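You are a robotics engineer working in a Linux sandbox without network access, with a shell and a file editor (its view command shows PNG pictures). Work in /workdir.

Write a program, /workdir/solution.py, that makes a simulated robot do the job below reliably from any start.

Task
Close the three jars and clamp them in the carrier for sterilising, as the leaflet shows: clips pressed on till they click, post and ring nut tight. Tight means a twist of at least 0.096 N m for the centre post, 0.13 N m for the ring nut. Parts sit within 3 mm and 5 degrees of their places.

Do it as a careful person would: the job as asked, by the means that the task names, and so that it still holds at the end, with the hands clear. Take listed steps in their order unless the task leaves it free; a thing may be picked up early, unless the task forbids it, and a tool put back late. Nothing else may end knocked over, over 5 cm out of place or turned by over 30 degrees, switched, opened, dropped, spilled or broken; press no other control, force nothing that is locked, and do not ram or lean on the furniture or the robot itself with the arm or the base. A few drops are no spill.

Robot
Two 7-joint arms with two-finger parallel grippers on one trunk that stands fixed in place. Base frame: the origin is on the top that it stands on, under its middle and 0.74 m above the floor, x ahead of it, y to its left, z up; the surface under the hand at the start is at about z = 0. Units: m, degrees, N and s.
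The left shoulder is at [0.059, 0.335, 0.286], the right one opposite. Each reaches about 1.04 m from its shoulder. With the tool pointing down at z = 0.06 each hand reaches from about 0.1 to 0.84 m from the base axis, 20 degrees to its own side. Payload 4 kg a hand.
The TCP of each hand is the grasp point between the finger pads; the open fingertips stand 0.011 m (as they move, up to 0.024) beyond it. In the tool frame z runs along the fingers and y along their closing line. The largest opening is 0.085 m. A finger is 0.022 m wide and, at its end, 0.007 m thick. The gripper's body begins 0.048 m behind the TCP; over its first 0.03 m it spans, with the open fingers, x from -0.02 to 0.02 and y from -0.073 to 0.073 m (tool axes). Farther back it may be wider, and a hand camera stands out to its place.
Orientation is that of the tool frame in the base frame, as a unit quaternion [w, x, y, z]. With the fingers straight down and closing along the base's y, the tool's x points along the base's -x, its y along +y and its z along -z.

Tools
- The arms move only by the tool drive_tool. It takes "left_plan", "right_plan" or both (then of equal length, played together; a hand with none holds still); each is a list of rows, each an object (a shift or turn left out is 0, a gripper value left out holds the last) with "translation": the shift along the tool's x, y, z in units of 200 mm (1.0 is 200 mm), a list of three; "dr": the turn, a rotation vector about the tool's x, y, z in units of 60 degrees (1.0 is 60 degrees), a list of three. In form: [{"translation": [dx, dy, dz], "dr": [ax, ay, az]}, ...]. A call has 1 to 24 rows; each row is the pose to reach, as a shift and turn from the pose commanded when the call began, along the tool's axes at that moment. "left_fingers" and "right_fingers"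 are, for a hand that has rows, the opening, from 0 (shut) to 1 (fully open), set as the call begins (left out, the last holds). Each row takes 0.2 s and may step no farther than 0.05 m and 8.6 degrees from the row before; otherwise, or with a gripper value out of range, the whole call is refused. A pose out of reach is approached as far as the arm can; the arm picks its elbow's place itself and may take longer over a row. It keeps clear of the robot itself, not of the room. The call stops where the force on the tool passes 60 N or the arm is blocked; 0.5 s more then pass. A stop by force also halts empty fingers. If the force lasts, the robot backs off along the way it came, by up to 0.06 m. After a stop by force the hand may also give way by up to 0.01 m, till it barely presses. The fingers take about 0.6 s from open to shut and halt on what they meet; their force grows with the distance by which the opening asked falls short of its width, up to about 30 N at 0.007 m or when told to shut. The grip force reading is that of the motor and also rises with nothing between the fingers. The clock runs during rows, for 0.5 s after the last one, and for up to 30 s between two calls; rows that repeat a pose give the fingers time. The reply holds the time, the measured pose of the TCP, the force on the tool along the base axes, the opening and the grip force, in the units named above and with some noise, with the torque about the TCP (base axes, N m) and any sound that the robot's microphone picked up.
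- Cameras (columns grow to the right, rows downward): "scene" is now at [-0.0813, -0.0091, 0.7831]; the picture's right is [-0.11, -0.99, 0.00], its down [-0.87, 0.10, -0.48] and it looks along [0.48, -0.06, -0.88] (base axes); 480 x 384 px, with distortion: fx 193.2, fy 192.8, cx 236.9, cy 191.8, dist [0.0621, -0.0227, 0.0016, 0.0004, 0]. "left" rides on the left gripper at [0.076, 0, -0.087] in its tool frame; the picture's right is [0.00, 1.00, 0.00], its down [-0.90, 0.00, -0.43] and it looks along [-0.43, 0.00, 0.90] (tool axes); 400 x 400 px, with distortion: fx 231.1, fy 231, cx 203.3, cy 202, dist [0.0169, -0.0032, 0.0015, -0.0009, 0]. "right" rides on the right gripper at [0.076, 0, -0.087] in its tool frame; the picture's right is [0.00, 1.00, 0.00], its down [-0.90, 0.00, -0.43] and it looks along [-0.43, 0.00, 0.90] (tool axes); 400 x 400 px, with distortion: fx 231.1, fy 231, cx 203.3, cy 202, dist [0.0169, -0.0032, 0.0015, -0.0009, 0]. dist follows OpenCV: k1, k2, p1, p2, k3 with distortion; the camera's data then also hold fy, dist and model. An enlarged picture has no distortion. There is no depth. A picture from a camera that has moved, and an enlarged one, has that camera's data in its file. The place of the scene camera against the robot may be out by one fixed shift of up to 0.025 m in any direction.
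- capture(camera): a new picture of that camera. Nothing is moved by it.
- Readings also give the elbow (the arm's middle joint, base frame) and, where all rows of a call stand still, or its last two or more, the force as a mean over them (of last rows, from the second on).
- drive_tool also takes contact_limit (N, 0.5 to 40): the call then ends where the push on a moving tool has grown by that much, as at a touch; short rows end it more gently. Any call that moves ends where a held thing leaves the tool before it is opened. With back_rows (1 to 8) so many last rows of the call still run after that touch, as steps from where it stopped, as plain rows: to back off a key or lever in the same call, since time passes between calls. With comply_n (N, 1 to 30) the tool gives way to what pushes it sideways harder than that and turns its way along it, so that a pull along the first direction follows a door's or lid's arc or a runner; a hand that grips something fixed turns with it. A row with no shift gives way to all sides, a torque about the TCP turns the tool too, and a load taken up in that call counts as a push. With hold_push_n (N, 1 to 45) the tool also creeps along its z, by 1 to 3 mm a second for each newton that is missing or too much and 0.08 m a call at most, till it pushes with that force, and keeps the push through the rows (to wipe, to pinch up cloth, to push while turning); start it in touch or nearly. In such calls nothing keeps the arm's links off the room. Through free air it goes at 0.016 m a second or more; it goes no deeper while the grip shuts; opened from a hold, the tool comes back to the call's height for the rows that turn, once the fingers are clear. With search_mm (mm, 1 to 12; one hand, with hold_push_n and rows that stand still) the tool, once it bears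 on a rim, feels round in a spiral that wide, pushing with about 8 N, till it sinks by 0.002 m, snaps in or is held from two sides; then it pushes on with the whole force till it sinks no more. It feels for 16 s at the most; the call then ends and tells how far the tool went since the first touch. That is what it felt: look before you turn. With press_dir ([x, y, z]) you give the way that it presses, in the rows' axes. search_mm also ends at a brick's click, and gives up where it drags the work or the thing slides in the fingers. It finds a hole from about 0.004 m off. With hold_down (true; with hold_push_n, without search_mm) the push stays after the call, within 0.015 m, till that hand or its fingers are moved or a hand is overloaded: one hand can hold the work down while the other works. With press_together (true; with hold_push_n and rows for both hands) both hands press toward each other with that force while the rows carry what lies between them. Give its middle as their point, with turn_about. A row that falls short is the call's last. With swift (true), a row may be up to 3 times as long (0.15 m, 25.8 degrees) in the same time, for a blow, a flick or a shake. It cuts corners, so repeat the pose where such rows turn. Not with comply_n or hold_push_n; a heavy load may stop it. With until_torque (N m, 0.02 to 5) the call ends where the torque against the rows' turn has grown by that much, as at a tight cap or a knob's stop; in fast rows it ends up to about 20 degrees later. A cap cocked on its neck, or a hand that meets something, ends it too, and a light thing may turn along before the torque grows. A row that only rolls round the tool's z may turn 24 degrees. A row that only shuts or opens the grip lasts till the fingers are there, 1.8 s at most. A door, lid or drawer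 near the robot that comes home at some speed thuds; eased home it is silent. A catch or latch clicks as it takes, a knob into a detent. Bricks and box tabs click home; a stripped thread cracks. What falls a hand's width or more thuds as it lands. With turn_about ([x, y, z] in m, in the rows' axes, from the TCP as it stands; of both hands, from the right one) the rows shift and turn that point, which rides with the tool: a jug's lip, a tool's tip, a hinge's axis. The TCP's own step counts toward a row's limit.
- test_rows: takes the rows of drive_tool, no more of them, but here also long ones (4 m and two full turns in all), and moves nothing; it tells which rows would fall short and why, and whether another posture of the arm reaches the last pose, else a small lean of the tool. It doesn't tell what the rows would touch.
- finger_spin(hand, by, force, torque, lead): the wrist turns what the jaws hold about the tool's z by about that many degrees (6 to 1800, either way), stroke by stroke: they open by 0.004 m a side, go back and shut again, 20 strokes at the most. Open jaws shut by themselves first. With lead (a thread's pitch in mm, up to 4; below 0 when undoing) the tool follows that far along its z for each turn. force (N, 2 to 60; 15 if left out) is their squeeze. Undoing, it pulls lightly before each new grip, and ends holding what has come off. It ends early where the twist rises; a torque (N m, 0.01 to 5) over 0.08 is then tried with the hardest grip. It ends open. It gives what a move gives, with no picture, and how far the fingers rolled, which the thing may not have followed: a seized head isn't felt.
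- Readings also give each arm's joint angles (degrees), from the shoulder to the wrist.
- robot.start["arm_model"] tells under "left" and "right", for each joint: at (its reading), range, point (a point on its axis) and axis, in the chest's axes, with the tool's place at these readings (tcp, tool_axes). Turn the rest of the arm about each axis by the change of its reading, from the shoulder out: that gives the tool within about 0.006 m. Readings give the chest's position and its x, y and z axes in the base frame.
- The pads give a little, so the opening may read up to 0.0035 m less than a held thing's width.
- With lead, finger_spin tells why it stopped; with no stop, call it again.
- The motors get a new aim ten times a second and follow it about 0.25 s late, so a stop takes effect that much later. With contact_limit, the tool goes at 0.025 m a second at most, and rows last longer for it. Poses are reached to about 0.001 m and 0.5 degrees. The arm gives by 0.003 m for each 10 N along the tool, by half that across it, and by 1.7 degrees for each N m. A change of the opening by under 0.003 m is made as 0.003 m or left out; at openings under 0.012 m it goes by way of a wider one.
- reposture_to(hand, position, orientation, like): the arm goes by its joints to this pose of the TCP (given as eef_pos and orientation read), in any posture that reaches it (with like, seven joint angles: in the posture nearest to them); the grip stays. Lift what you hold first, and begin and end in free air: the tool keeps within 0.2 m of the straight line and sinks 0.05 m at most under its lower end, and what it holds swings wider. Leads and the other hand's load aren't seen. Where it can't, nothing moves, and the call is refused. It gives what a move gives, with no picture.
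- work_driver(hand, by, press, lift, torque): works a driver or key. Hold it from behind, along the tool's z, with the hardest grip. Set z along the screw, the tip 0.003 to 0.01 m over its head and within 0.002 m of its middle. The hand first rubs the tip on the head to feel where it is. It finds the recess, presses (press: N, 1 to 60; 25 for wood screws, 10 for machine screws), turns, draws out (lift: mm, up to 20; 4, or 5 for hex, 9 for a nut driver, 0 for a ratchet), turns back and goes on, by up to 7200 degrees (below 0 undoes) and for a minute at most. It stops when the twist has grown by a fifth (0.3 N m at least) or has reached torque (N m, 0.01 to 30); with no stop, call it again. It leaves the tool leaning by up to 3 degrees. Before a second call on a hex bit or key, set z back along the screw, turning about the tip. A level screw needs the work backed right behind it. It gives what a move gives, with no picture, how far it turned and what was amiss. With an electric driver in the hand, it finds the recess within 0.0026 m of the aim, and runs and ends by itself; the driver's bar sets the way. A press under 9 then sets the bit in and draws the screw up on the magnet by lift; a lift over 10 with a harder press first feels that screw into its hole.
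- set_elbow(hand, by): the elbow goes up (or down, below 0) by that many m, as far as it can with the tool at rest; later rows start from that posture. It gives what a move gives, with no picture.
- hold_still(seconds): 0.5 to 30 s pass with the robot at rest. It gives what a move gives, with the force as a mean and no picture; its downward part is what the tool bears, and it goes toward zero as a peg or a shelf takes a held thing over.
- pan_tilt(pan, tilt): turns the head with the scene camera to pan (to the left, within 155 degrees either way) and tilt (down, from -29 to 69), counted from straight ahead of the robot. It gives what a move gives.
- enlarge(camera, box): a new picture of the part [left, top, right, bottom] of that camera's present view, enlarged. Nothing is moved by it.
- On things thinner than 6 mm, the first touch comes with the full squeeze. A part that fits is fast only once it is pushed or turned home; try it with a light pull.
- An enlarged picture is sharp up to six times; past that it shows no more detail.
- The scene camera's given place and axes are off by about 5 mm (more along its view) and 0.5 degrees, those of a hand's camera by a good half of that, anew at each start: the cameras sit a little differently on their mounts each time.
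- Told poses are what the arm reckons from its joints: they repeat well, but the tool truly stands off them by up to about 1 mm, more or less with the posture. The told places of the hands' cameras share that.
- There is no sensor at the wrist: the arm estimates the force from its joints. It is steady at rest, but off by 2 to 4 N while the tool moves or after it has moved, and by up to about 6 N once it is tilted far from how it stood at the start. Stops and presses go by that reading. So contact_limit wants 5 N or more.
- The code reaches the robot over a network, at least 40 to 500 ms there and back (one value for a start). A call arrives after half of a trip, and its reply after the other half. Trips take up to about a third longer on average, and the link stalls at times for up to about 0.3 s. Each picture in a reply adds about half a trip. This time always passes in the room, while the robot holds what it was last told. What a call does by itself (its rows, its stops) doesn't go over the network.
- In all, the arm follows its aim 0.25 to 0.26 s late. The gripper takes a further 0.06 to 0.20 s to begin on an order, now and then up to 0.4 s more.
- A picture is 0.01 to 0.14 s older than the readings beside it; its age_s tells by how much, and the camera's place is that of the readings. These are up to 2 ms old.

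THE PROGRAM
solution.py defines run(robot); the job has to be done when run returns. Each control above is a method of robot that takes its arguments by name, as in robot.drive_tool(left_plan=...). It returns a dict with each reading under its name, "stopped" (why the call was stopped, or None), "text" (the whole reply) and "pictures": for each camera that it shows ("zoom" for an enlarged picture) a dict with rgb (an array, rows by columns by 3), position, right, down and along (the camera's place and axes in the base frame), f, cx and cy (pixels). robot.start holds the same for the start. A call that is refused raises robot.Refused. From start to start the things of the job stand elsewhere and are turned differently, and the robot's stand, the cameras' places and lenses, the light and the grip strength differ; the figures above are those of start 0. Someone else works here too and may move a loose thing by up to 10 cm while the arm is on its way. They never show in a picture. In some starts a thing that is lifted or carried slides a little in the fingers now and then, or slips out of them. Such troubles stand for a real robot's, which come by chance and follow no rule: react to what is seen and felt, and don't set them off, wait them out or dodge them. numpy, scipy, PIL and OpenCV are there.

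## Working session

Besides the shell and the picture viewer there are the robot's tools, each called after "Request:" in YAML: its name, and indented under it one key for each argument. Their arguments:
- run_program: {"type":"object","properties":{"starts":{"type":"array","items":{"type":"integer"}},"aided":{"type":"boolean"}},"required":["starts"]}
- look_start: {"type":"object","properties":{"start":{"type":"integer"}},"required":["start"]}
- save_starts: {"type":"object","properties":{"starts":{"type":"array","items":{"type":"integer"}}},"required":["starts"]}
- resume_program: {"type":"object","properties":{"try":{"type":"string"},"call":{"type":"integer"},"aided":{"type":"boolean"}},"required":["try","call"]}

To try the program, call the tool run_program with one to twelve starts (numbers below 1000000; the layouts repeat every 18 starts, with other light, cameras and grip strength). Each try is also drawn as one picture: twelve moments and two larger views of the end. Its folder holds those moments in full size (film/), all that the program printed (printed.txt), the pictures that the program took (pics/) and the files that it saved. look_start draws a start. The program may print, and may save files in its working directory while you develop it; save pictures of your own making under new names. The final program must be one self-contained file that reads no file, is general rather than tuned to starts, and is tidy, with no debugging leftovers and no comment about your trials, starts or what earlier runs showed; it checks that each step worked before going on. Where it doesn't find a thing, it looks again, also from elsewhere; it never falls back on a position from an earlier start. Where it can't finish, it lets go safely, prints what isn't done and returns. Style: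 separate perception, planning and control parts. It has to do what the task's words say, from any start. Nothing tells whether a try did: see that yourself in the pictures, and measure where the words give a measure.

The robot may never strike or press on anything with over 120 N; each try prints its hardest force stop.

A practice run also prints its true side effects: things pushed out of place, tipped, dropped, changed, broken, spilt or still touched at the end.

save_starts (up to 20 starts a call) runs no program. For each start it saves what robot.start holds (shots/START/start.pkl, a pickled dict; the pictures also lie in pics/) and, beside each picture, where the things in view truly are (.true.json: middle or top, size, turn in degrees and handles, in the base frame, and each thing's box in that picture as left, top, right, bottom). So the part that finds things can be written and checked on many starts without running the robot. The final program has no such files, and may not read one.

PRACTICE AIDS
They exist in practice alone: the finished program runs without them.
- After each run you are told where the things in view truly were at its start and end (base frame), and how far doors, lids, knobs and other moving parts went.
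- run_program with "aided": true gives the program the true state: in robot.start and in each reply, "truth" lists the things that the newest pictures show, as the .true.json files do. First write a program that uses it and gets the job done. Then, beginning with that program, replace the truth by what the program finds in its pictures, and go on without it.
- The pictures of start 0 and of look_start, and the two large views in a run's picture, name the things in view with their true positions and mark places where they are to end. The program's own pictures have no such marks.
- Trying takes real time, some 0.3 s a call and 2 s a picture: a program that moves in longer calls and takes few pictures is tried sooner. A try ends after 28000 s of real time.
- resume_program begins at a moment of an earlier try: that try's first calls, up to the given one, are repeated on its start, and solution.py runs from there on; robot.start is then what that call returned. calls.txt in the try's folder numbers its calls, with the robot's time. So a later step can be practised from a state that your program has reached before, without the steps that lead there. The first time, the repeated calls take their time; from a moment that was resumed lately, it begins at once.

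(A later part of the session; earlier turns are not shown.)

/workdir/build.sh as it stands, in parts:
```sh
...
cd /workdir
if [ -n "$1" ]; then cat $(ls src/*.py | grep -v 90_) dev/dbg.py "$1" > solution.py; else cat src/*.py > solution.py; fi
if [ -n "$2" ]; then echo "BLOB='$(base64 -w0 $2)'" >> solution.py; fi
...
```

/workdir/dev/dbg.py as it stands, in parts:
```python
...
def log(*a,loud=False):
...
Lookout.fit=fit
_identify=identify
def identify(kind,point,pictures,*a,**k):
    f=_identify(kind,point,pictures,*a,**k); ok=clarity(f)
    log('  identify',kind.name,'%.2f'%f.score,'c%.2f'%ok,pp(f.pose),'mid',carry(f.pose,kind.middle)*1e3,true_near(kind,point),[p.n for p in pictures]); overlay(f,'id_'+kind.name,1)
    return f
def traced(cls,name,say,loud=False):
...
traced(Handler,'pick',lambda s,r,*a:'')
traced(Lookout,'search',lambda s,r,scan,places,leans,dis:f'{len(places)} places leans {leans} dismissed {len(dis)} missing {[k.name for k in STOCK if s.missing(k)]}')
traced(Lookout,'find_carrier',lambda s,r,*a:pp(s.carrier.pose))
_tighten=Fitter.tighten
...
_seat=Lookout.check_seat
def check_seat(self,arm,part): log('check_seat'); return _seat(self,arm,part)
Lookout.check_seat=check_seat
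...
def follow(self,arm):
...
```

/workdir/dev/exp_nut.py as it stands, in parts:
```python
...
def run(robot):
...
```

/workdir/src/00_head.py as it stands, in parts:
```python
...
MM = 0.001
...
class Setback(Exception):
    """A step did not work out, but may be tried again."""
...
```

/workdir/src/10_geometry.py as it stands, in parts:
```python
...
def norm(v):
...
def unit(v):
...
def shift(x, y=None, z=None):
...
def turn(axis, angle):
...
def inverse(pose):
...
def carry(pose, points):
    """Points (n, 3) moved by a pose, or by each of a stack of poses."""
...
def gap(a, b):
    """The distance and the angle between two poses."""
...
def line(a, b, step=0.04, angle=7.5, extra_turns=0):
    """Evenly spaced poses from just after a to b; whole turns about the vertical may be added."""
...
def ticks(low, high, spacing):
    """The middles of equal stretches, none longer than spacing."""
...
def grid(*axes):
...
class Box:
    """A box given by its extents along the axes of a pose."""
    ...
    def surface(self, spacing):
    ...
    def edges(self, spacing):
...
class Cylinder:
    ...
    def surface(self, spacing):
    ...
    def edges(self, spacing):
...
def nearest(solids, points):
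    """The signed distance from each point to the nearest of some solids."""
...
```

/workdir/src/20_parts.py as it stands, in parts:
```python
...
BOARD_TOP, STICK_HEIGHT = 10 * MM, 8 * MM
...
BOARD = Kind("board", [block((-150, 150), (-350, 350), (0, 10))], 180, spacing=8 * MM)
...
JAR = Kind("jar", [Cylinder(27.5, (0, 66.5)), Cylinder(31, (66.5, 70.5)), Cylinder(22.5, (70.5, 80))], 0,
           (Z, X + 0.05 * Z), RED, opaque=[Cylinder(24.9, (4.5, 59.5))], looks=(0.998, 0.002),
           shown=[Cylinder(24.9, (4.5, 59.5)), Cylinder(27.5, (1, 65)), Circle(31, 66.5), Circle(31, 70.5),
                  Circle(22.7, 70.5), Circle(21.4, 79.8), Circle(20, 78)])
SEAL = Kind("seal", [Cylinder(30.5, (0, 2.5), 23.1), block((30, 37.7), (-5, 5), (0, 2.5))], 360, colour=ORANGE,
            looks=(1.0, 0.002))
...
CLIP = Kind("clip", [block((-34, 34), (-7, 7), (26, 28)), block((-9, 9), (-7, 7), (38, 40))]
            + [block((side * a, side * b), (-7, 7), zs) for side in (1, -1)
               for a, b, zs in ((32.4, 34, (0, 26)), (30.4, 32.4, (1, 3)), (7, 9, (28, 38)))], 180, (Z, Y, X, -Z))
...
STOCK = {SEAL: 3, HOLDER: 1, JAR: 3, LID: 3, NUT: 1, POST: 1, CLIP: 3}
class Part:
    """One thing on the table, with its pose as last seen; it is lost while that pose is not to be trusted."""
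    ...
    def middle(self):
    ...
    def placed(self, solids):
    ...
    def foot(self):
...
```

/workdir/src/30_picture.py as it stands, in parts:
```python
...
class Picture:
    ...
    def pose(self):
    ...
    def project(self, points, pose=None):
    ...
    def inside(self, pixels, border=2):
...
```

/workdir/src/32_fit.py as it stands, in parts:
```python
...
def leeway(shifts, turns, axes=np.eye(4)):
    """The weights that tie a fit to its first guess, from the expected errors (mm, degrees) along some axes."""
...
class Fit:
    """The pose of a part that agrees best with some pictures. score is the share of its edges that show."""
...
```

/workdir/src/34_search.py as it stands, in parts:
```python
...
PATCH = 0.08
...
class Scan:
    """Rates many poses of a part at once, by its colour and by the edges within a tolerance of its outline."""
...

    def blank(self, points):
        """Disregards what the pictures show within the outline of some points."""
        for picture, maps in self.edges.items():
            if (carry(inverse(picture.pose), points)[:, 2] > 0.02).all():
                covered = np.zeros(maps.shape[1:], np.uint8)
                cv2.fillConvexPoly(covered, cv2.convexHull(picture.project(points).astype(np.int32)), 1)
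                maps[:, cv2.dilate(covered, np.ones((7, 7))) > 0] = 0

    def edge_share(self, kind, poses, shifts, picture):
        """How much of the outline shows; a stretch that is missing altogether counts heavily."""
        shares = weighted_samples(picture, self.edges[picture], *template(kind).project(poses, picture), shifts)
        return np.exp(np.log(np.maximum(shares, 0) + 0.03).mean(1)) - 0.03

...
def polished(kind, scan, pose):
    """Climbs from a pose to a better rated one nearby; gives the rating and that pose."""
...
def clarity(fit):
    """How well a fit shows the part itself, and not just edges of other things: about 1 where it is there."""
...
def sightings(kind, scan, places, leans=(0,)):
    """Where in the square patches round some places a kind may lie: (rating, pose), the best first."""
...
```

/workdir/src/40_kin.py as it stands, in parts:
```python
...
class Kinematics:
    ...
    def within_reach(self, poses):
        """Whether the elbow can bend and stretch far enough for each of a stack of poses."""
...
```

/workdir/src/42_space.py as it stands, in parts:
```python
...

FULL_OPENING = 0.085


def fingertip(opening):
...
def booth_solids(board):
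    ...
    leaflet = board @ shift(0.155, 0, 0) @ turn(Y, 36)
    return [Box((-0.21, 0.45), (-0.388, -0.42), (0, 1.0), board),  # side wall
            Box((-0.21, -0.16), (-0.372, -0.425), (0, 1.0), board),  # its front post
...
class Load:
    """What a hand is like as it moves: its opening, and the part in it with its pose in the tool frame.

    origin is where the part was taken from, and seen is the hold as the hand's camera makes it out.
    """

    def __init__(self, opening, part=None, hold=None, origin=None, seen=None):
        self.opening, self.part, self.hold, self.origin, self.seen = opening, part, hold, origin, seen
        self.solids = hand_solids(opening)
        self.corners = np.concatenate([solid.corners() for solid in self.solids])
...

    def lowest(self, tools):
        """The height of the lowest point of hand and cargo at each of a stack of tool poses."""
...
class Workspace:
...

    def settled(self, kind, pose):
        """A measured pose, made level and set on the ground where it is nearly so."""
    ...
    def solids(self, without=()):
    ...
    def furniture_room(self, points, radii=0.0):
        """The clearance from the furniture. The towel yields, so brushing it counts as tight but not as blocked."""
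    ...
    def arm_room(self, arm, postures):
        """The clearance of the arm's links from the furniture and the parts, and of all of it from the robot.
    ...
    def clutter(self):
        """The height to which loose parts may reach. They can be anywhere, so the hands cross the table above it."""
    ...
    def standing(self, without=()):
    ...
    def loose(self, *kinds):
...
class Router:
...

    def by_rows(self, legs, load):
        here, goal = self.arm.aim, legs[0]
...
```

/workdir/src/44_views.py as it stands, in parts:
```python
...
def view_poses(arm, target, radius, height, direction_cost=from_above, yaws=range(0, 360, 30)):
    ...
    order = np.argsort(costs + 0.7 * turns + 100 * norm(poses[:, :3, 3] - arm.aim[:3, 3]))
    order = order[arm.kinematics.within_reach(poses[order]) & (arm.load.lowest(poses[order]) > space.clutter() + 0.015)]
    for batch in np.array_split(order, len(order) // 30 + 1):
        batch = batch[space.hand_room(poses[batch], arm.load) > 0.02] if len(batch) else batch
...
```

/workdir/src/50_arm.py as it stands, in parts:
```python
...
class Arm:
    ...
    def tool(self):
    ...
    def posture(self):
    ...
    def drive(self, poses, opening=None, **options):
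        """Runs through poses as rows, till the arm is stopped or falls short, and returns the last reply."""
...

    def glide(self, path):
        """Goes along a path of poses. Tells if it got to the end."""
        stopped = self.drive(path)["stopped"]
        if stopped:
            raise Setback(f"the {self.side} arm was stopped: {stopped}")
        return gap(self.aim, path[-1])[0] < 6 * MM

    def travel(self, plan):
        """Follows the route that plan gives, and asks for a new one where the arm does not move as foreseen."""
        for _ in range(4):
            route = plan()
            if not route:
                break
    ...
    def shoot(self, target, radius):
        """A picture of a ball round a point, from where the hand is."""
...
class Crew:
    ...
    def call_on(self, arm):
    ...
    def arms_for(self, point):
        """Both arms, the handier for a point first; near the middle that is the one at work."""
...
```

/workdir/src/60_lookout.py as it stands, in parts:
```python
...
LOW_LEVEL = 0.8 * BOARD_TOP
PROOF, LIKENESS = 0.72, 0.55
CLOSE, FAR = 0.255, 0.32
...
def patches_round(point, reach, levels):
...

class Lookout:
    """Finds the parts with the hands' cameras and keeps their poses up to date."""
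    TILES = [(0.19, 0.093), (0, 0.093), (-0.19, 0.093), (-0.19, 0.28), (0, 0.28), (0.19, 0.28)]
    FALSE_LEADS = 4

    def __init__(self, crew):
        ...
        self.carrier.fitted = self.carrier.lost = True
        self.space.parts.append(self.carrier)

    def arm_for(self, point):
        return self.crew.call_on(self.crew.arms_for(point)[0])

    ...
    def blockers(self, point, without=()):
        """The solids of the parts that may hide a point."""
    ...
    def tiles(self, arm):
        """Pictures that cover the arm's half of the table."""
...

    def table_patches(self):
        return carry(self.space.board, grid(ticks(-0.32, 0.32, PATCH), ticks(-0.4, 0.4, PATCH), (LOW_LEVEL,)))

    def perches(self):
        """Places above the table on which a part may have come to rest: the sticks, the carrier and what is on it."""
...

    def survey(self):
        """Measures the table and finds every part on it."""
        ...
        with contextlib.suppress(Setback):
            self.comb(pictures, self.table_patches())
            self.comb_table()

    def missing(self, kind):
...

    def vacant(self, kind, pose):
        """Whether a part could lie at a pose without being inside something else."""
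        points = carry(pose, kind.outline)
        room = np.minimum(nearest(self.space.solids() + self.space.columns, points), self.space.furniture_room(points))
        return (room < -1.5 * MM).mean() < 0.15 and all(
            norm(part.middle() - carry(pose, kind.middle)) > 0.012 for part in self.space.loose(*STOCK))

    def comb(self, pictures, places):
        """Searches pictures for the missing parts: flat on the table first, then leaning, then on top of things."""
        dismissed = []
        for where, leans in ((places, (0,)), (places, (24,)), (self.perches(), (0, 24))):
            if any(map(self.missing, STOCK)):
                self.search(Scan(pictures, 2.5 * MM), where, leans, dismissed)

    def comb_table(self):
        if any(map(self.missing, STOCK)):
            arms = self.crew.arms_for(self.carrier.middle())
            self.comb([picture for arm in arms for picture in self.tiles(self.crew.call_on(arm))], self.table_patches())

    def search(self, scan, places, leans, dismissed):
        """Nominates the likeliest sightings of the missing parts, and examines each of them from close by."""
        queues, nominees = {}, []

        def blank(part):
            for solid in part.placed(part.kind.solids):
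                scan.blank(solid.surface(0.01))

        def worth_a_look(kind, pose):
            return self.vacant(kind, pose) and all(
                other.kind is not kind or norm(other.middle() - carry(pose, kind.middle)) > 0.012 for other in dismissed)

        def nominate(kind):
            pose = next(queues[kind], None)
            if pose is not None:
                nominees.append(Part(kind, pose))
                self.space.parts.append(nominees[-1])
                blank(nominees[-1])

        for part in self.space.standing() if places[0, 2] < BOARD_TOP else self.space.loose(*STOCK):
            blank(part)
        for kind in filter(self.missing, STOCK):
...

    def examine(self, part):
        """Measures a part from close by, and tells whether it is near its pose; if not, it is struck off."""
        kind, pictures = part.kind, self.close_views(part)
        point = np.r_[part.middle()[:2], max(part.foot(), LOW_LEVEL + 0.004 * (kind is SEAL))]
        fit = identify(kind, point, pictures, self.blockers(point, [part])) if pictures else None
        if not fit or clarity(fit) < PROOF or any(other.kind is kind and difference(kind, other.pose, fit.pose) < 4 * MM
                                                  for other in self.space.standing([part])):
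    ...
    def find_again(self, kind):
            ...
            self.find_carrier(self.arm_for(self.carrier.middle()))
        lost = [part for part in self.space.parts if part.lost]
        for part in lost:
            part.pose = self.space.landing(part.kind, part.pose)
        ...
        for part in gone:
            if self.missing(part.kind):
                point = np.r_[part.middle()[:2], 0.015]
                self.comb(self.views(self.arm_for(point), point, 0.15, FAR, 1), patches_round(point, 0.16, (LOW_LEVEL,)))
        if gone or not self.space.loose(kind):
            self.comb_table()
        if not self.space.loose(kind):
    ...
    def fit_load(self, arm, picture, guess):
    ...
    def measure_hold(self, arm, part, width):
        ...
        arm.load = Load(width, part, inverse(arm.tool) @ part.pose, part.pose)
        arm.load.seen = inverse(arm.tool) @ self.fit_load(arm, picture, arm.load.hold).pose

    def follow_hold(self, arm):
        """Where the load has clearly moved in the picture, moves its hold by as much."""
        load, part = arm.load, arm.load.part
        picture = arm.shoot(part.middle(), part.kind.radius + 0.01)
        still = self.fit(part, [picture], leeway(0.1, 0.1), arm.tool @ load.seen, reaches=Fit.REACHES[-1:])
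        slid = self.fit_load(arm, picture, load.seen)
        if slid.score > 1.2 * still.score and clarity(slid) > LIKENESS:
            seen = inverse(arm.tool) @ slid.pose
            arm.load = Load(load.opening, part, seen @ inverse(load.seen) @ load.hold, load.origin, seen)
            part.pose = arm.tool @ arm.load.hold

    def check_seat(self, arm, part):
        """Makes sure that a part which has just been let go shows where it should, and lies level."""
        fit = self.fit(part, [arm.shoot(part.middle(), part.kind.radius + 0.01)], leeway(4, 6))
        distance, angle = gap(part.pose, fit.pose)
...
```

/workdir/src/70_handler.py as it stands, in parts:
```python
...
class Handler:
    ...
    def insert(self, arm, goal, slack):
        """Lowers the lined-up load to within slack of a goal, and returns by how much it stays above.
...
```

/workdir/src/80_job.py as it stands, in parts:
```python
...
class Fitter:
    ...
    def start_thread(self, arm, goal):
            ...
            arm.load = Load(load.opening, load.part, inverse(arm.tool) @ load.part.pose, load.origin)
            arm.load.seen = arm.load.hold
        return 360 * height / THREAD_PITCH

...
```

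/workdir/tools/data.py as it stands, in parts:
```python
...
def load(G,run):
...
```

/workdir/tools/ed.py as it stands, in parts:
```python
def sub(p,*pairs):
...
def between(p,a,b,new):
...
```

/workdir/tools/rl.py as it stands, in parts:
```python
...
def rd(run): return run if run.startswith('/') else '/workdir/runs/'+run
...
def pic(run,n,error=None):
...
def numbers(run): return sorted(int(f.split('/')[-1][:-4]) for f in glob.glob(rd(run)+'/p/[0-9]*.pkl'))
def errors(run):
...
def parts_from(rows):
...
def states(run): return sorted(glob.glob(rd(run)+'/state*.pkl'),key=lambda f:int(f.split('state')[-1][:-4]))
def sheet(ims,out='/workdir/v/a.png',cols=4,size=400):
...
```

```bash
cd /workdir; cat src/30_picture.py | sed -n 1,114p
```

```text
# ======================================================================================
# Perception: pictures
# ======================================================================================

CLEAR_EDGE = 5.0
EDGE_DIRECTIONS = 12


class Camera:
    """A camera; error is the move from where it is told to be to where it truly is, cast the colour it gives to grey."""

    def __init__(self, data, tool=np.eye(4)):
        self.error, self.cast = np.eye(4), np.ones(3, np.float32)
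        self.f, self.centre = data["f"], np.array([data["cx"], data["cy"]])
        self.size = np.array(data["rgb"].shape[1::-1])
        self.mount = inverse(tool) @ frame(data["position"], data["down"], data["along"])

    def window(self, tool, target, radius):
        """The box to enlarge so that it shows a ball, as nearly as the field of view allows."""
        seen = carry(inverse(tool @ self.mount @ self.error), target)
        depth = max(seen[2], radius)
        share = np.clip(2 * self.f * radius * max(norm(seen), depth) / depth ** 2 / self.size.min(), 1 / 6, 1)
        size = np.ceil(share * self.size)
        corner = np.clip(np.round(self.centre + self.f * seen[:2] / depth - size / 2), 0, self.size - size)
        return [int(v) for v in (*corner, *(corner + size))]


class Picture:
    """An enlarged, and so undistorted, picture. tool is the pose of the hand that took it, and hand its solids."""

    def __init__(self, data, camera, tool=np.eye(4), hand=()):
        self.camera, self.tool, self.hand = camera, tool, hand
        self.rgb = np.asarray(data["rgb"], np.float32)
        self.f, self.centre = data["f"], np.array([data["cx"], data["cy"]])
        self.size = np.array(self.rgb.shape[1::-1])

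    @property
    def pose(self):
        return self.tool @ self.camera.mount @ self.camera.error

    def tones(self):
        """Brightness, red over green and yellow over blue, all as logarithms."""
        return np.log(self.rgb + 12) @ np.float32([[1 / 3, 1, 0.5], [1 / 3, -1, 0.5], [1 / 3, 0, -1]])

    def slopes(self):
        """The structure tensor (xx, xy, yy) of the tones, in units of the picture's grain."""
        smooth = cv2.GaussianBlur(self.tones, (0, 0), 0.9)
        across, down = (cv2.Sobel(smooth, -1, *order, scale=1 / 8) for order in ((1, 0), (0, 1)))
        grain = np.maximum(np.percentile(np.hypot(across, down), 35, axis=(0, 1)), 0.002).astype(np.float32)
        across, down = across / grain, down / grain
        return np.dstack([(a * b).sum(-1) for a, b in ((across, across), (across, down), (down, down))])

    def contrast(self, pixels, normals):
        """The strength of edges at pixels (n, m, 2) that run square to normals (n, 2)."""
        xx, xy, yy = np.moveaxis(cv2.remap(self.slopes, pixels.astype(np.float32), None, cv2.INTER_CUBIC), -1, 0)
        nx, ny = normals.T[..., None]
        across = nx * nx * xx + 2 * nx * ny * xy + ny * ny * yy
        return np.sqrt(np.maximum(across - 1.5 * (xx + yy - across), 0))

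    def edge_maps(self, reach):
        """For each of some directions, how clearly an edge with that normal stands out within reach pixels."""
        xx, xy, yy = np.moveaxis(self.slopes, -1, 0)
        total, maps = xx + yy + 1e-6, []
        disc = cv2.getStructuringElement(cv2.MORPH_ELLIPSE, (2 * reach + 1,) * 2)
        for nx, ny in np.float32([heading(180 * k / EDGE_DIRECTIONS)[:2] for k in range(EDGE_DIRECTIONS)]):
            aligned = (nx * nx * xx + 2 * nx * ny * xy + ny * ny * yy) / total
            near = cv2.dilate(aligned ** 6 * total / (total + CLEAR_EDGE ** 2), disc)
            maps.append(cv2.GaussianBlur(near, (0, 0), reach / 2) - cv2.blur(near, (10 * reach + 21,) * 2))
        return np.stack(maps)

    def colour_map(self, hue, spread, least):
        balanced = cv2.GaussianBlur(self.rgb, (0, 0), 1) / self.camera.cast
        hues, saturations, _ = np.moveaxis(cv2.cvtColor(balanced, cv2.COLOR_RGB2HSV), -1, 0)
        return np.exp(-0.5 * (wrap(hues - hue) / spread) ** 2) * np.clip(4 * saturations / least - 3, 0, 1)

    def colours_at(self, points):
        pixels = self.project(points)
        columns, rows = pixels[self.inside(pixels)].astype(int).T
        return self.rgb[rows, columns]

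    def project(self, points, pose=None):
        pose = self.pose if pose is None else pose
        seen = (points - pose[:3, 3]) @ pose[:3, :3]
        return self.centre + self.f * seen[..., :2] / np.maximum(seen[..., 2:], 1e-3)

    def inside(self, pixels, border=2):
        return ((pixels > border) & (pixels < self.size - 1 - border)).all(-1)


def colour_cast(pictures, board):
    """The colour in which some pictures of one camera show the grey board."""
    points = carry(board, grid(*(ticks(low, high, 0.01) for low, high in BOARD.extents[:2]), (BOARD_TOP,)))
    colours = np.concatenate([picture.colours_at(points) for picture in pictures]) + 1
    return np.median(colours / colours.mean(1, keepdims=True), axis=0)


def hidden(points, eye, solids, reach=0.12):
    """Whether any of the solids lies on the first stretch of the way from each point to the eye."""
    if not len(solids):
        return np.zeros(len(points), bool)
    way, gone = unit(eye - points), np.full(len(points), 0.6 * MM)
    length, blocked = np.minimum(norm(eye - points) - 0.03, reach), np.zeros(len(points), bool)
    for _ in range(40):
        live = np.flatnonzero(~blocked & (gone < length))
        if not len(live):
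            break
        free = nearest(solids, points[live] + gone[live, None] * way[live])
        blocked[live] = free < -0.1 * MM
        gone[live] += np.maximum(free, 0) + 0.7 * MM
    return blocked
```

```bash
cd /workdir/tools; cat > /tmp/g6.py <<'E'
import sys; sys.path.insert(0,'/workdir/tools')
from rl import *
def tile_pics(run):
    err=errors(run); out=[]
    first=int([l for l in open(rd(run)+'/log.txt') if 'identify' in l][0].split('|')[0][1:])
    for n in numbers(run):
        if 3<n<first-7:
            p=pic(run,n,err)
            if p.pose[2,3]>0.32 and n>14: out.append(p)
    return out
def relief(pics,board,cell=1.0*MM):
    xs,ys=ticks(-0.32,0.32,cell),ticks(-0.4,0.4,cell); P=grid(xs,ys,(0,))
    P[:,2]=BOARD_TOP*(np.abs(P[:,:2])<BOARD.extents[:2,1]).all(1); P=carry(board,P); sh=(len(xs),len(ys))
    views=[]
    for p in pics:
        u=p.project(P); ok=p.inside(u,4).reshape(sh)
        t=cv2.remap(cv2.GaussianBlur(p.tones,(0,0),1.0),u.reshape(*sh,2).astype(np.float32),None,cv2.INTER_LINEAR,borderMode=cv2.BORDER_REPLICATE)
        t=t-cv2.GaussianBlur(t,(0,0),8)
        k=np.ones((3,3)); views.append((t,cv2.erode(t,k),cv2.dilate(t,k),ok))
    tot=np.zeros(sh); cnt=np.zeros(sh)
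    for a,b in itertools.combinations(views,2):
        ok=a[3]&b[3]
        if ok.any():
            d=np.maximum(np.maximum(a[0]-b[2],b[1]-a[0]),np.maximum(b[0]-a[2],a[1]-b[0])).clip(0).max(-1)
            tot+=ok*np.minimum(d/0.05,1); cnt+=ok
    return cv2.GaussianBlur(tot/np.maximum(cnt,1),(0,0),2),cnt
ims=[]
for run in('021_start4','021_start14'):
    S=pickle.load(open(states(run)[0],'rb')); pics=tile_pics(run); t=time.time(); m,c=relief(pics,S['board']); print(len(pics),time.time()-t)
    ims.append(Image.fromarray(np.dstack([m*255,m*255,np.where(c>0,m*255,120)]).clip(0,255).astype(np.uint8)[::-1,::-1]))
sheet(ims,cols=2,size=600)
E
OMP_NUM_THREADS=1 python3 /tmp/g6.py
```

```text
12 1.73421311378479
12 1.515981674194336
```

View /workdir/v/a.png

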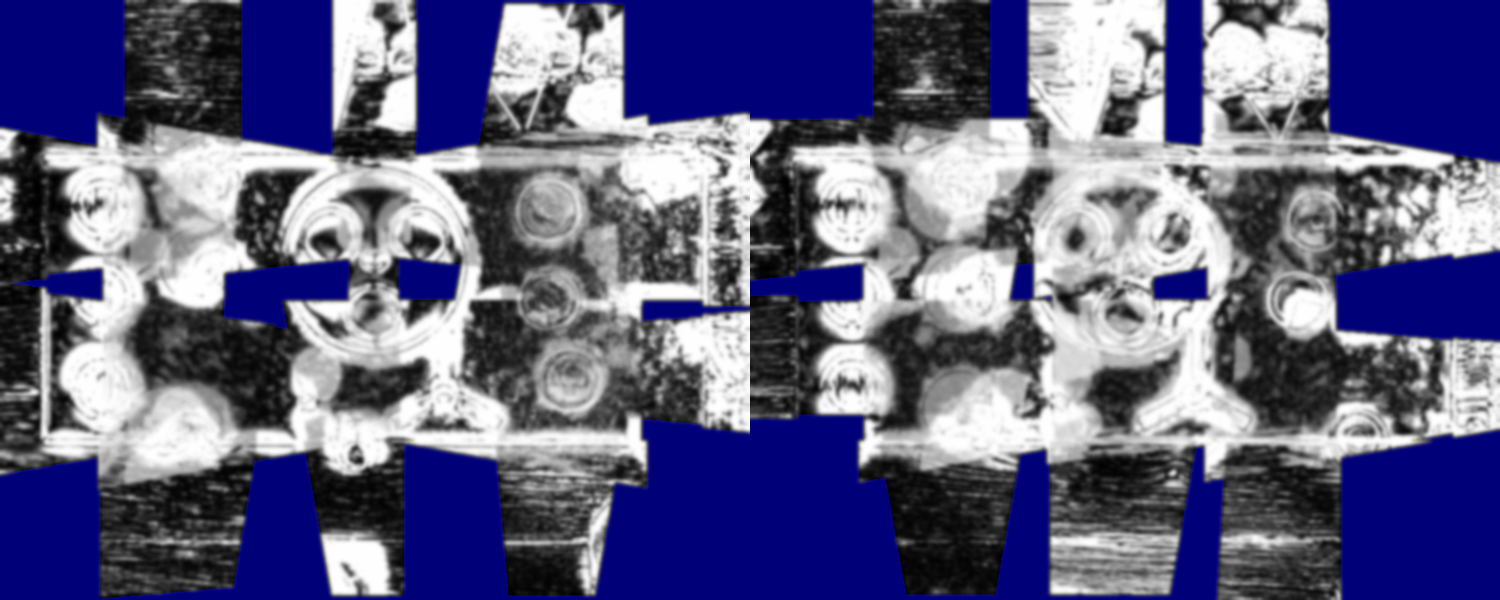

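```bash
cd /workdir/tools; sed -n 1,128p ../src/32_fit.py | grep -v "^$" | head -120; cat > /tmp/g7.py <<'E'
import sys; sys.path.insert(0,'/workdir/tools')
from rl import *
def tile_pics(run):
    err=errors(run); out=[]
    first=int([l for l in open(rd(run)+'/log.txt') if 'identify' in l][0].split('|')[0][1:])
    for n in numbers(run):
        if 3<n<first-7:
            p=pic(run,n,err)
            if p.pose[2,3]>0.32 and n>14: out.append(p)
    return out
if __name__=='__main__':
  for run in('021_start4','021_start14','021_start9'):
    S=pickle.load(open(states(run)[0],'rb')); pics=tile_pics(run); board=S['board']; parts=parts_from(S['parts'])
    T=[p.middle() for p in parts if p.kind is CLIP]+[np.array([0.244,-0.412,0.016])]*(run[-2:]=='t4')
    scan=Scan(pics,2.5*MM); fine=Scan(pics,1.2*MM)
    for p in parts:
        if p.kind is not CLIP:
            for s in p.placed(p.kind.solids): scan.blank(s.surface(0.01))
    places=carry(board,np.r_[grid(ticks(-0.24,0.24,PATCH),(-0.36,0.36),(0.002,)),grid(ticks(-0.24,0.24,PATCH),(-0.28,),(0.008,))]); t=time.time()
    L=sightings(CLIP,scan,places,(0,24))[:40]; t1=time.time(); R=[]
    for r,p in L:
        r2,p2=polished(CLIP,fine,p); m=carry(p2,CLIP.middle); ps=[q for q in pics if q.inside(q.project(m[None]),25)[0]]
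        f=Fit(CLIP,p2,ps,reaches=Fit.REACHES[1:]) if ps else None
        R.append((r,r2,f.score if f else 0,clarity(f) if f else 0,len(ps),('*' if min(norm(m-x) for x in T)<0.015 else '')+'(%.0f,%.0f)'%tuple(m[:2]*1e3)))
    print(run,'%.0f+%.0f s'%(t1-t,time.time()-t1))
    for k in(0,1,3): print('  ',k,' '.join('%.2f%s'%(x[k],x[5]) for x in sorted(R,key=lambda x:-x[k])[:9]))
E
OMP_NUM_THREADS=1 python3 /tmp/g7.py
```

```text
# ======================================================================================
# Perception: fitting a part's edges to pictures
# ======================================================================================
ARM_ERROR = 0.6 * MM
def outline(edges, pose, eye):
    """The points and tangents of a part's edges as an eye sees them."""
    points, tangents = carry(pose, edges[..., :3]), edges[..., 3:6] @ np.swapaxes(pose[..., :3, :3], -1, -2)
    bulge, aside = edges[..., 6:], np.cross(tangents, points - eye)
    sine = np.clip(bulge / np.maximum(norm(aside), MM)[..., None], -0.5, 0.5)
    return points + bulge * (np.sqrt(1 - sine ** 2) * unit(aside) + sine * np.cross(tangents, unit(aside))), tangents
def visible_edges(kind, pose, picture, blockers=()):
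    eye = picture.pose[:3, 3]
    points, tangents = outline(kind.edges, pose, eye)
    keep = picture.inside(picture.project(points)) & (norm(np.cross(tangents, unit(points - eye))) > 0.25)
    for solids, place, reach in ((kind.opaque, pose, 2 * kind.radius), (picture.hand, picture.tool, 0.25),
                                 (blockers, np.eye(4), 0.2)):
        local = inverse(place)
        keep[keep] = ~hidden(carry(local, points[keep]), carry(local, eye), solids, reach)
    return kind.edges[keep]
class Trace:
    """A part's visible edges in one picture, matched to the edges that the picture shows.
    offset is how far the camera seems to have stood from its place; axes has its z along the line of sight.
    """
    def __init__(self, kind, pose, picture, blockers=()):
        self.picture, self.edges = picture, visible_edges(kind, pose, picture, blockers)
        self.offset = np.zeros(3)
        self.sight = carry(inverse(picture.pose), carry(pose, kind.middle))
        self.axes = frame(self.sight, Y, self.sight)[:3, :3]
    def project(self, pose):
        """Sets the edges' places and normals in the picture, and its pixels per metre there."""
        self.camera = self.picture.pose @ shift(self.offset)
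        self.points, tangents = outline(self.edges, pose, self.camera[:3, 3])
        self.pixels = self.picture.project(self.points, self.camera)
        along = unit(self.picture.project(self.points + MM * tangents, self.camera) - self.pixels)
        self.normals = np.c_[-along[:, 1], along[:, 0]]
        self.seen = (self.points - self.camera[:3, 3]) @ self.camera[:3, :3]
        self.scale = self.picture.f / np.maximum(self.seen[:, 2], 0.02)
    def match(self, pose, reach):
        """For each edge point the distance to the likeliest edge in the picture, and its weight."""
        self.project(pose)
        spread = max(reach * np.median(self.scale), 0.9)
        steps = np.arange(-int(2 * spread) - 2, int(2 * spread) + 3)
        strength = self.picture.contrast(self.pixels[:, None] + steps[:, None] * self.normals[:, None], self.normals)
        before, here, after = strength[:, :-2], strength[:, 1:-1], strength[:, 2:]
        places = steps[1:-1] + np.clip((after - before) / np.maximum(4 * here - 2 * before - 2 * after, 1e-6), -0.5, 0.5)
        weights = ((here > before) & (here >= after)) * here ** 2 / (here ** 2 + CLEAR_EDGE ** 2)
        weights = weights * np.exp(-0.5 * (places / spread) ** 2)
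        best = np.arange(len(weights)), (weights * here ** 0.25).argmax(1)
        return places[best] / self.scale, weights[best]
    def levers(self, centre):
        """How the edges move along their normals as the part moves, and as the camera does."""
        ray = self.seen[:, :2] / self.seen[:, 2:]
        push = np.c_[self.normals, -(self.normals * ray).sum(1)]
        world = push @ self.camera[:3, :3].T
        return np.c_[world, np.cross(self.points - centre, world)], -np.c_[push, np.cross(self.seen, push)]
def leeway(shifts, turns, axes=np.eye(4)):
    """The weights that tie a fit to its first guess, from the expected errors (mm, degrees) along some axes."""
    spread = np.r_[np.broadcast_to(shifts, 3) * MM, np.radians(np.broadcast_to(turns, 3))]
    return np.kron(np.eye(2), axes[:3, :3].T) / spread[:, None]
FREE = leeway(10, 15)
STANDING = leeway((10, 10, 0.01), (0.01, 0.01, 15))
NUDGED = leeway((2, 2, 0.8), (0.01, 0.01, 2))
class Fit:
    """The pose of a part that agrees best with some pictures. score is the share of its edges that show."""
    REACHES = (3 * MM, 1.5 * MM, 0.8 * MM, 0.4 * MM)
    def __init__(self, kind, guess, pictures, ties=FREE, reaches=REACHES, blockers=(), calibrate=False):
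        self.kind, self.guess, self.pose, self.ties = kind, guess, guess, ties
        self.calibrate, self.traces = calibrate, []
        offsets = {}
        for reach in reaches:
            self.traces = [Trace(kind, self.pose, picture, blockers) for picture in pictures]
            self.traces = [trace for trace in self.traces if len(trace.edges) > 5]
            for trace in self.traces:
                trace.offset = offsets.setdefault(trace.picture, trace.offset)
            for _ in range(3):
                self.improve(reach)
        weights = np.concatenate([trace.match(self.pose, 0.4 * MM)[1] for trace in self.traces] + [np.zeros(1)])
        self.score, self.support = weights.mean(), len(weights)
    def improve(self, reach):
        """One least-squares step for the pose, a small offset of each picture and perhaps the camera's error."""
        centre, count = carry(self.pose, self.kind.middle), 12 + 3 * len(self.traces)
        gone = np.r_[centre - carry(self.guess, self.kind.middle),
                     Rotation.from_matrix(self.pose[:3, :3] @ self.guess[:3, :3].T).as_rotvec()]
        rows, wanted = [np.c_[self.ties, np.zeros((6, count - 6))]], [-self.ties @ gone]
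        mounting = leeway((2, 2, 3), 0.3) if self.calibrate else leeway(1e-4, 1e-4)
        error = self.traces[0].picture.camera.error if self.calibrate and self.traces else np.eye(4)
        rows.append(np.c_[np.zeros((6, 6)), mounting, np.zeros((6, count - 12))])
        wanted.append(-mounting @ np.r_[error[:3, 3], np.radians(turn_vector(np.eye(4), error))])
        for index, trace in enumerate(self.traces):
            misses, weights = trace.match(self.pose, reach)
            weights = np.sqrt(weights * min(1, 30 / len(weights))) / (0.8 * reach)
            part, camera = trace.levers(centre)
            own = np.eye(count)[12 + 3 * index:15 + 3 * index]
            spread = np.hypot(ARM_ERROR if len(self.traces) > 1 else 1e-5, self.kind.doubt * norm(trace.sight) * Z)
            stay = trace.axes.T / spread[:, None]
            rows += [(np.c_[part, camera, np.zeros((len(part), count - 12))] + camera[:, :3] @ own) * weights[:, None],
                     stay @ own]
            wanted += [misses * weights, -stay @ trace.offset]
        rows, wanted = np.concatenate(rows), np.concatenate(wanted)
        step = np.linalg.solve(rows.T @ rows, rows.T @ wanted)
        self.pose = shift(centre) @ twist(step[:6]) @ shift(-centre) @ self.pose
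        for trace, change in zip(self.traces, step[12:].reshape(-1, 3)):
            trace.offset += change
        if self.calibrate and self.traces:
            self.traces[0].picture.camera.error = error @ twist(step[6:12])
021_start4 5+2 s
   0 0.45*(314,-346) 0.44*(314,-343) 0.42*(448,-358) 0.35(333,300) 0.32(316,298) 0.31(133,-434) 0.29(315,-382) 0.28(314,-367) 0.28(383,301)
   1 0.61*(314,-346) 0.60*(314,-343) 0.43(314,-367) 0.41(184,-400) 0.41*(448,-358) 0.37(316,298) 0.36(317,-409) 0.36(333,300) 0.36(74,-456)
   3 1.35*(314,-346) 1.35*(314,-343) 0.98(184,-400) 0.98*(448,-358) 0.92(316,298) 0.89(317,-409) 0.87(333,300) 0.85(290,299) 0.84(314,-367)
021_start14 4+2 s
   0 0.38*(213,-403) 0.36*(328,-396) 0.33(366,298) 0.31(383,299) 0.31(371,297) 0.31*(422,-410) 0.28(592,-354) 0.28(250,297) 0.28(311,298)
   1 0.43(123,-452) 0.42*(328,-396) 0.39(383,299) 0.38(360,-392) 0.36(366,298) 0.33(371,297) 0.33(344,-376) 0.33(384,-394) 0.33(433,299)
   3 0.95(360,-392) 0.93(383,299) 0.91(123,-452) 0.89(412,298) 0.87(366,298) 0.83*(422,-410) 0.81*(328,-396) 0.80(371,297) 0.80(296,297)
021_start9 4+2 s
   0 0.50*(385,-330) 0.38*(225,-387) 0.34(369,298) 0.33(355,296) 0.33*(299,-397) 0.32(343,297) 0.31(193,-431) 0.30(297,297) 0.30(224,-363)
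   1 0.48*(385,-330) 0.41*(225,-387) 0.41(355,296) 0.36(369,298) 0.34*(299,-397) 0.34(273,299) 0.34(343,297) 0.33(218,268) 0.33(386,-407)
   3 1.16*(385,-330) 1.02(355,296) 1.00*(225,-387) 0.95(409,297) 0.88(297,297) 0.87(386,-407) 0.87(369,298) 0.87(314,298) 0.84*(299,-397)
```

```bash
cd /workdir; python3 - <<'E'
import sys; sys.path.insert(0,'tools')
from ed import *
L='src/60_lookout.py'
between(L,'    def table_patches(self):','    def survey(self):','''    def table_patches(self):
        return carry(self.space.board, grid(ticks(-0.24, 0.32, PATCH), ticks(-0.4, 0.4, PATCH), (LOW_LEVEL,)))

''')
sub(L,'''            self.comb(pictures, self.table_patches())
            self.comb_table()
''','''            self.comb(pictures, self.table_patches(), 14)
''','''    FALSE_LEADS = 4
''','''    FALSE_LEADS = 2
''','''        self.space.parts.append(self.carrier)

    def arm_for''','''        self.space.parts.append(self.carrier)
        self.last_seen, self.inspected = {}, []

    def arm_for''')
between(L,'    def vacant(self, kind, pose):','    def examine(self, part):','''    def vacant(self, kind, pose):
        """Whether a part could lie at a pose: in the booth, and not inside something else."""
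        points, middle = carry(pose, kind.outline), carry(pose, kind.middle)
        room = np.minimum(nearest(self.space.solids() + self.space.columns, points), self.space.furniture_room(points))
        return (self.space.in_booth(middle) and (room < -1.5 * MM).mean() < 0.15
                and all(norm(part.middle() - middle) > 0.012 for part in self.space.loose(*STOCK)))

    def comb(self, pictures, places, visits):
        """Looks for the missing parts: where pictures from afar seem to show them, then at the likeliest places."""
        leads = self.follow_leads(Scan(pictures, 2.5 * MM), places)
        places = [place for place in places if self.space.in_booth(place) and self.space.furniture_room(place) > 0.01]
        for kind in filter(self.missing, STOCK):
            for place in sorted(places, key=lambda place: -self.promise(kind, place, leads[kind]))[:visits]:
                if self.missing(kind):
                    self.inspect(kind, place)

    def comb_table(self):
        if any(map(self.missing, STOCK)):
            arms = self.crew.arms_for(self.carrier.middle())
            pictures = [picture for arm in arms for picture in self.tiles(self.crew.call_on(arm))]
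            self.comb(pictures, self.table_patches(), 14)

    def follow_leads(self, scan, places):
        """Examines the likeliest sightings of the missing parts from close by; returns all sightings of each kind."""
        leads, queues, nominees = {}, {}, []

        def nominate(kind):
            pose = next(queues[kind], None)
            if pose is not None:
                nominees.append(Part(kind, pose))
                self.space.parts.append(nominees[-1])
                scan.blank(nominees[-1])

        for part in self.space.standing():
            scan.blank(part)
        for kind in filter(self.missing, STOCK):
            leads[kind] = sightings(kind, scan, places)
            poses = filter(functools.partial(self.vacant, kind), (pose for _, pose in leads[kind]))
            queues[kind] = itertools.islice(poses, self.missing(kind) + self.FALSE_LEADS)
            for _ in range(self.missing(kind)):
                nominate(kind)
        while nominees:
            hand = min(self.crew.arms, key=lambda arm: arm.resting).tool[:3, 3]
            part = min(nominees, key=lambda part: norm(part.middle() - hand)
                       + self.crew.arms_for(part.middle())[0].resting)
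            nominees.remove(part)
            if not self.examine(part):
                nominate(part.kind)
        return leads

    def promise(self, kind, place, leads):
        """How likely a part lies round a place: by the sightings there, by where it or its like was, by past visits."""
        ratings = [rating for rating, pose in leads if norm((carry(pose, kind.middle) - place)[:2]) < 0.6 * PATCH]
        hints = [self.last_seen[kind]] if kind in self.last_seen else [part.middle() for part in self.space.loose(kind)]
        visits = sum(norm(place - other) < PATCH / 2 for other in self.inspected)
        return max(ratings, default=0.1) - min((norm((hint - place)[:2]) for hint in hints), default=0) - 0.3 * visits

    def inspect(self, kind, place):
        """Searches one patch from close by, also for a part that leans or lies on something."""
        self.inspected.append(place)
        levels = [2, 9, 16, 23] + [88, 95, 102] * any(
            part.fitted and part.kind is JAR and norm((part.middle() - place)[:2]) < PATCH for part in self.space.parts)
        pictures = self.close_views(place + 0.015 * Z, PATCH)
        scan = Scan(pictures, 2 * MM)
        for part in self.space.loose(*STOCK):
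            scan.blank(part)
        found = sightings(kind, scan, grid(place[:1], place[1:2], np.array(levels) * MM), (0, 13, 26))
        for pose in itertools.islice(filter(functools.partial(self.vacant, kind), (pose for _, pose in found)), 2):
            part = Part(kind, pose)
            fit = self.identify(part, pictures)
            if clarity(fit) > LIKENESS and self.missing(kind):
                self.space.parts.append(Part(kind, fit.pose))
                self.examine(self.space.parts[-1])

    def close_views(self, point, radius):
        for arm in self.crew.arms_for(point):
            with contextlib.suppress(Setback):
                pictures = self.views(self.crew.call_on(arm), point, radius, CLOSE, 3)
                if len(pictures) > 1:
                    return pictures
        return []

    def identify(self, part, pictures):
        point = np.r_[part.middle()[:2], max(part.foot(), 0.012 if part.kind is SEAL else 0.005)]
        return best_fit(part.kind, point, pictures, self.blockers(point, [part]))

''')
sub(L,'''        kind, pictures = part.kind, self.close_views(part)
        point = np.r_[part.middle()[:2], max(part.foot(), LOW_LEVEL + 0.004 * (kind is SEAL))]
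        fit = identify(kind, point, pictures, self.blockers(point, [part])) if pictures else None
''','''        kind, pictures = part.kind, self.close_views(part.middle(), part.kind.radius + 0.015)
        fit = self.identify(part, pictures) if pictures else None
''','''            if self.missing(part.kind):
                point = np.r_[part.middle()[:2], 0.015]
                self.comb(self.views(self.arm_for(point), point, 0.15, FAR, 1), patches_round(point, 0.16, (LOW_LEVEL,)))
''','''            if self.missing(part.kind):
                self.last_seen[part.kind] = point = np.r_[part.middle()[:2], 0.015]
                pictures = self.views(self.arm_for(point), point, 0.15, FAR, 2)
                self.comb(pictures, patches_round(point, 0.12, (LOW_LEVEL,)), 6)
''','''        lost = [part for part in self.space.parts if part.lost]
''','''        lost, self.inspected = [part for part in self.space.parts if part.lost], self.inspected[-30:]
''')
sub(L,'''        lost, self.inspected = [part for part in self.space.parts if part.lost], self.inspected[-30:]
''','''        lost = [part for part in self.space.parts if part.lost]
''')
between(L,'    def follow_hold(self, arm):','    def check_seat','''    def follow_hold(self, arm):
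        """Where the load has clearly moved in the picture, moves its hold by as much."""
        load, part = arm.load, arm.load.part
        picture = arm.shoot(part.middle(), part.kind.radius + 0.015)
        still = self.fit(part, [picture], leeway(0.1, 0.1), arm.tool @ load.seen, reaches=Fit.REACHES[-1:])
        slid = self.fit_load(arm, picture, load.seen)
        if clarity(slid) < 0.75 * load.clarity:
            slid = max([slid] + [self.fit_load(arm, picture, guess) for guess in slips(arm.tool, load)], key=clarity)
        if clarity(slid) > max(1.2 * clarity(still), LIKENESS):
            seen = inverse(arm.tool) @ slid.pose
            arm.load = load.slid(seen)
            part.pose = arm.tool @ arm.load.hold

''')
sub(L,'''        arm.load.seen = inverse(arm.tool) @ self.fit_load(arm, picture, arm.load.hold).pose
''','''        fit = self.fit_load(arm, picture, arm.load.hold)
        arm.load.seen, arm.load.clarity = inverse(arm.tool) @ fit.pose, clarity(fit)
''','''class Lookout:''','''def slips(tool, load):
    """Holds into which a load may have slipped: down between the pads, or turned about their closing line."""
    down = unit(-tool[2, :3] * (1, 0, 1))
    return ([shift(depth * MM * down) @ load.seen for depth in (5, 10, 15, 20)]
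            + [turn(Y, angle) @ load.seen for angle in (-24, -12, 12, 24)])


class Lookout:''')
S='src/34_search.py'
between(S,'    def blank(self, points):','    def edge_share','''    def blank(self, part):
        """Disregards what the pictures show within the outline of a part."""
        for solid, (picture, maps) in itertools.product(part.placed(part.kind.solids), self.edges.items()):
            points = solid.surface(0.01)
            if (carry(inverse(picture.pose), points)[:, 2] > 0.02).all():
                covered = np.zeros(maps.shape[1:], np.uint8)
                cv2.fillConvexPoly(covered, cv2.convexHull(picture.project(points).astype(np.int32)), 1)
                maps[:, cv2.dilate(covered, np.ones((7, 7))) > 0] = 0

''')
sub(S,'def identify(kind','def best_fit(kind')
P='src/42_space.py'
sub(P,'''    origin is where the part was taken from, and seen is the hold as the hand's camera makes it out.
    """

    def __init__(self, opening, part=None, hold=None, origin=None, seen=None):
        self.opening, self.part, self.hold, self.origin, self.seen = opening, part, hold, origin, seen
''','''    origin is where the part was taken from; seen is the hold as the hand's camera makes it out, and with what clarity.
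    """

    def __init__(self, opening, part=None, hold=None, origin=None):
        self.opening, self.part, self.hold, self.origin = opening, part, hold, origin
        self.seen, self.clarity = hold, 0.0
''','''    def lowest(self, tools):''','''    def slid(self, seen):
        """The load after its part has slid to where it is now seen."""
        load = Load(self.opening, self.part, seen @ inverse(self.seen) @ self.hold, self.origin)
        load.seen, load.clarity = seen, self.clarity
        return load

    def lowest(self, tools):''','''    def settled(self, kind, pose):''','''    def in_booth(self, points):
        """Whether points lie ahead of the trunk and on this side of the wall."""
        return (points[..., 0] > 0.09) & (carry(inverse(self.board), points)[..., 1] > SIDE_WALL)

    def settled(self, kind, pose):''','''FULL_OPENING = 0.085
''','''FULL_OPENING = 0.085
SIDE_WALL = -0.388
''','Box((-0.21, 0.45), (-0.388, -0.42), (0, 1.0), board),  # side wall','Box((-0.21, 0.45), (SIDE_WALL, -0.42), (0, 1.0), board),',
'''    def by_rows(self, legs, load):''','''    def sure_rows(self, path):
        """How many rows of a path the arm may take at once: near things, a straight shoulder or wrist makes it wayward."""
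        start = self.arm.posture[None]
        trace = np.r_[start, self.kinematics.follow(start, path)[0][0]]
        room = self.space.arm_room(self.arm, trace)
        if room.min() < min(3 * MM, room[0] - 3 * MM):
            return 0
        return 4 if room.min() < 0.07 and np.abs(trace[:, [1, 5]]).min() < 18 else 24

    def by_rows(self, legs, load):''')
sub('src/44_views.py','''    order = order[arm.kinematics.within_reach(poses[order]) & (arm.load.lowest(poses[order]) > space.clutter() + 0.015)]
''','''    possible = (arm.kinematics.within_reach(poses) & space.in_booth(poses[:, :3, 3])
                & (arm.load.lowest(poses) > space.clutter() + 0.015))
    order = order[possible[order]]
''')
between('src/50_arm.py','    def glide(self, path):','    def travel','''    def glide(self, path):
        """Goes along a path of poses, as long as the rest of it stays free. Tells if it got to the end."""
        while len(path):
            rows = self.router.sure_rows(path)
            if rows and (stopped := self.drive(path[:rows])["stopped"]):
                raise Setback(f"the {self.side} arm was stopped: {stopped}")
            if not rows or gap(self.aim, path[:rows][-1])[0] > 6 * MM:
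                return False
            path = path[rows:]
        return True

''')
sub('src/80_job.py','''            arm.load.seen = arm.load.hold
''','')
sub('dev/dbg.py','''_identify=identify
def identify(kind''','''_identify=best_fit
def best_fit(kind''',"""traced(Lookout,'search',lambda s,r,scan,places,leans,dis:f'{len(places)} places leans {leans} dismissed {len(dis)} missing {[k.name for k in STOCK if s.missing(k)]}')
""","""traced(Lookout,'follow_leads',lambda s,r,scan,places:f'{len(places)} places missing {[k.name for k in STOCK if s.missing(k)]}')
traced(Lookout,'inspect',lambda s,r,kind,place:f'{kind.name} {place*1e3} missing {s.missing(kind)}')
""")
E
grep -h "fit held_" runs/021_start{9,11,14}/log.txt runs/022*/log.txt | awk '{print $3,substr($5,2)}' | python3 -c "
import sys,collections,numpy as np
d=collections.defaultdict(list)
for l in sys.stdin: k,v=l.split(); d[k].append(float(v))
for k,v in d.items(): print(k,len(v),np.percentile(v,[0,5,25,50,75,100]).round(2))"; grep -h SLID runs/021*/log.txt runs/022*/log.txt
```

```text
held_post 72 [0.27 0.3  0.58 1.   1.1  1.27]
held_jar 76 [1.04 1.2  1.37 1.48 1.54 1.78]
held_seal 63 [0.86 0.92 0.99 1.05 1.08 1.15]
held_lid 74 [0.59 0.74 0.91 1.1  1.16 1.3 ]
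held_clip 138 [0.32 0.76 0.93 1.03 1.13 1.37]
held_holder 42 [0.41 0.73 0.78 0.94 1.   1.17]
held_nut 216 [0.38 0.67 0.75 0.93 1.07 1.17]
[745|1672s] SLID clip [-1.   0.1  3.1] [-3.5 -0.3  0.2]
[756|1572s] SLID clip [1.  0.  2.2] [4.9 0.4 0. ]
[840|1717s] SLID holder [-0.3  0.1  0.9] [ 0.3 -0.1 -2.4]
[1445|3308s] SLID nut [ 2.5  0.1 -2.4] [ 0.1  0.5 -0.4]
[144|374s] SLID holder [-0.5 -0.   0.9] [0.9 2.8 0.1]
```

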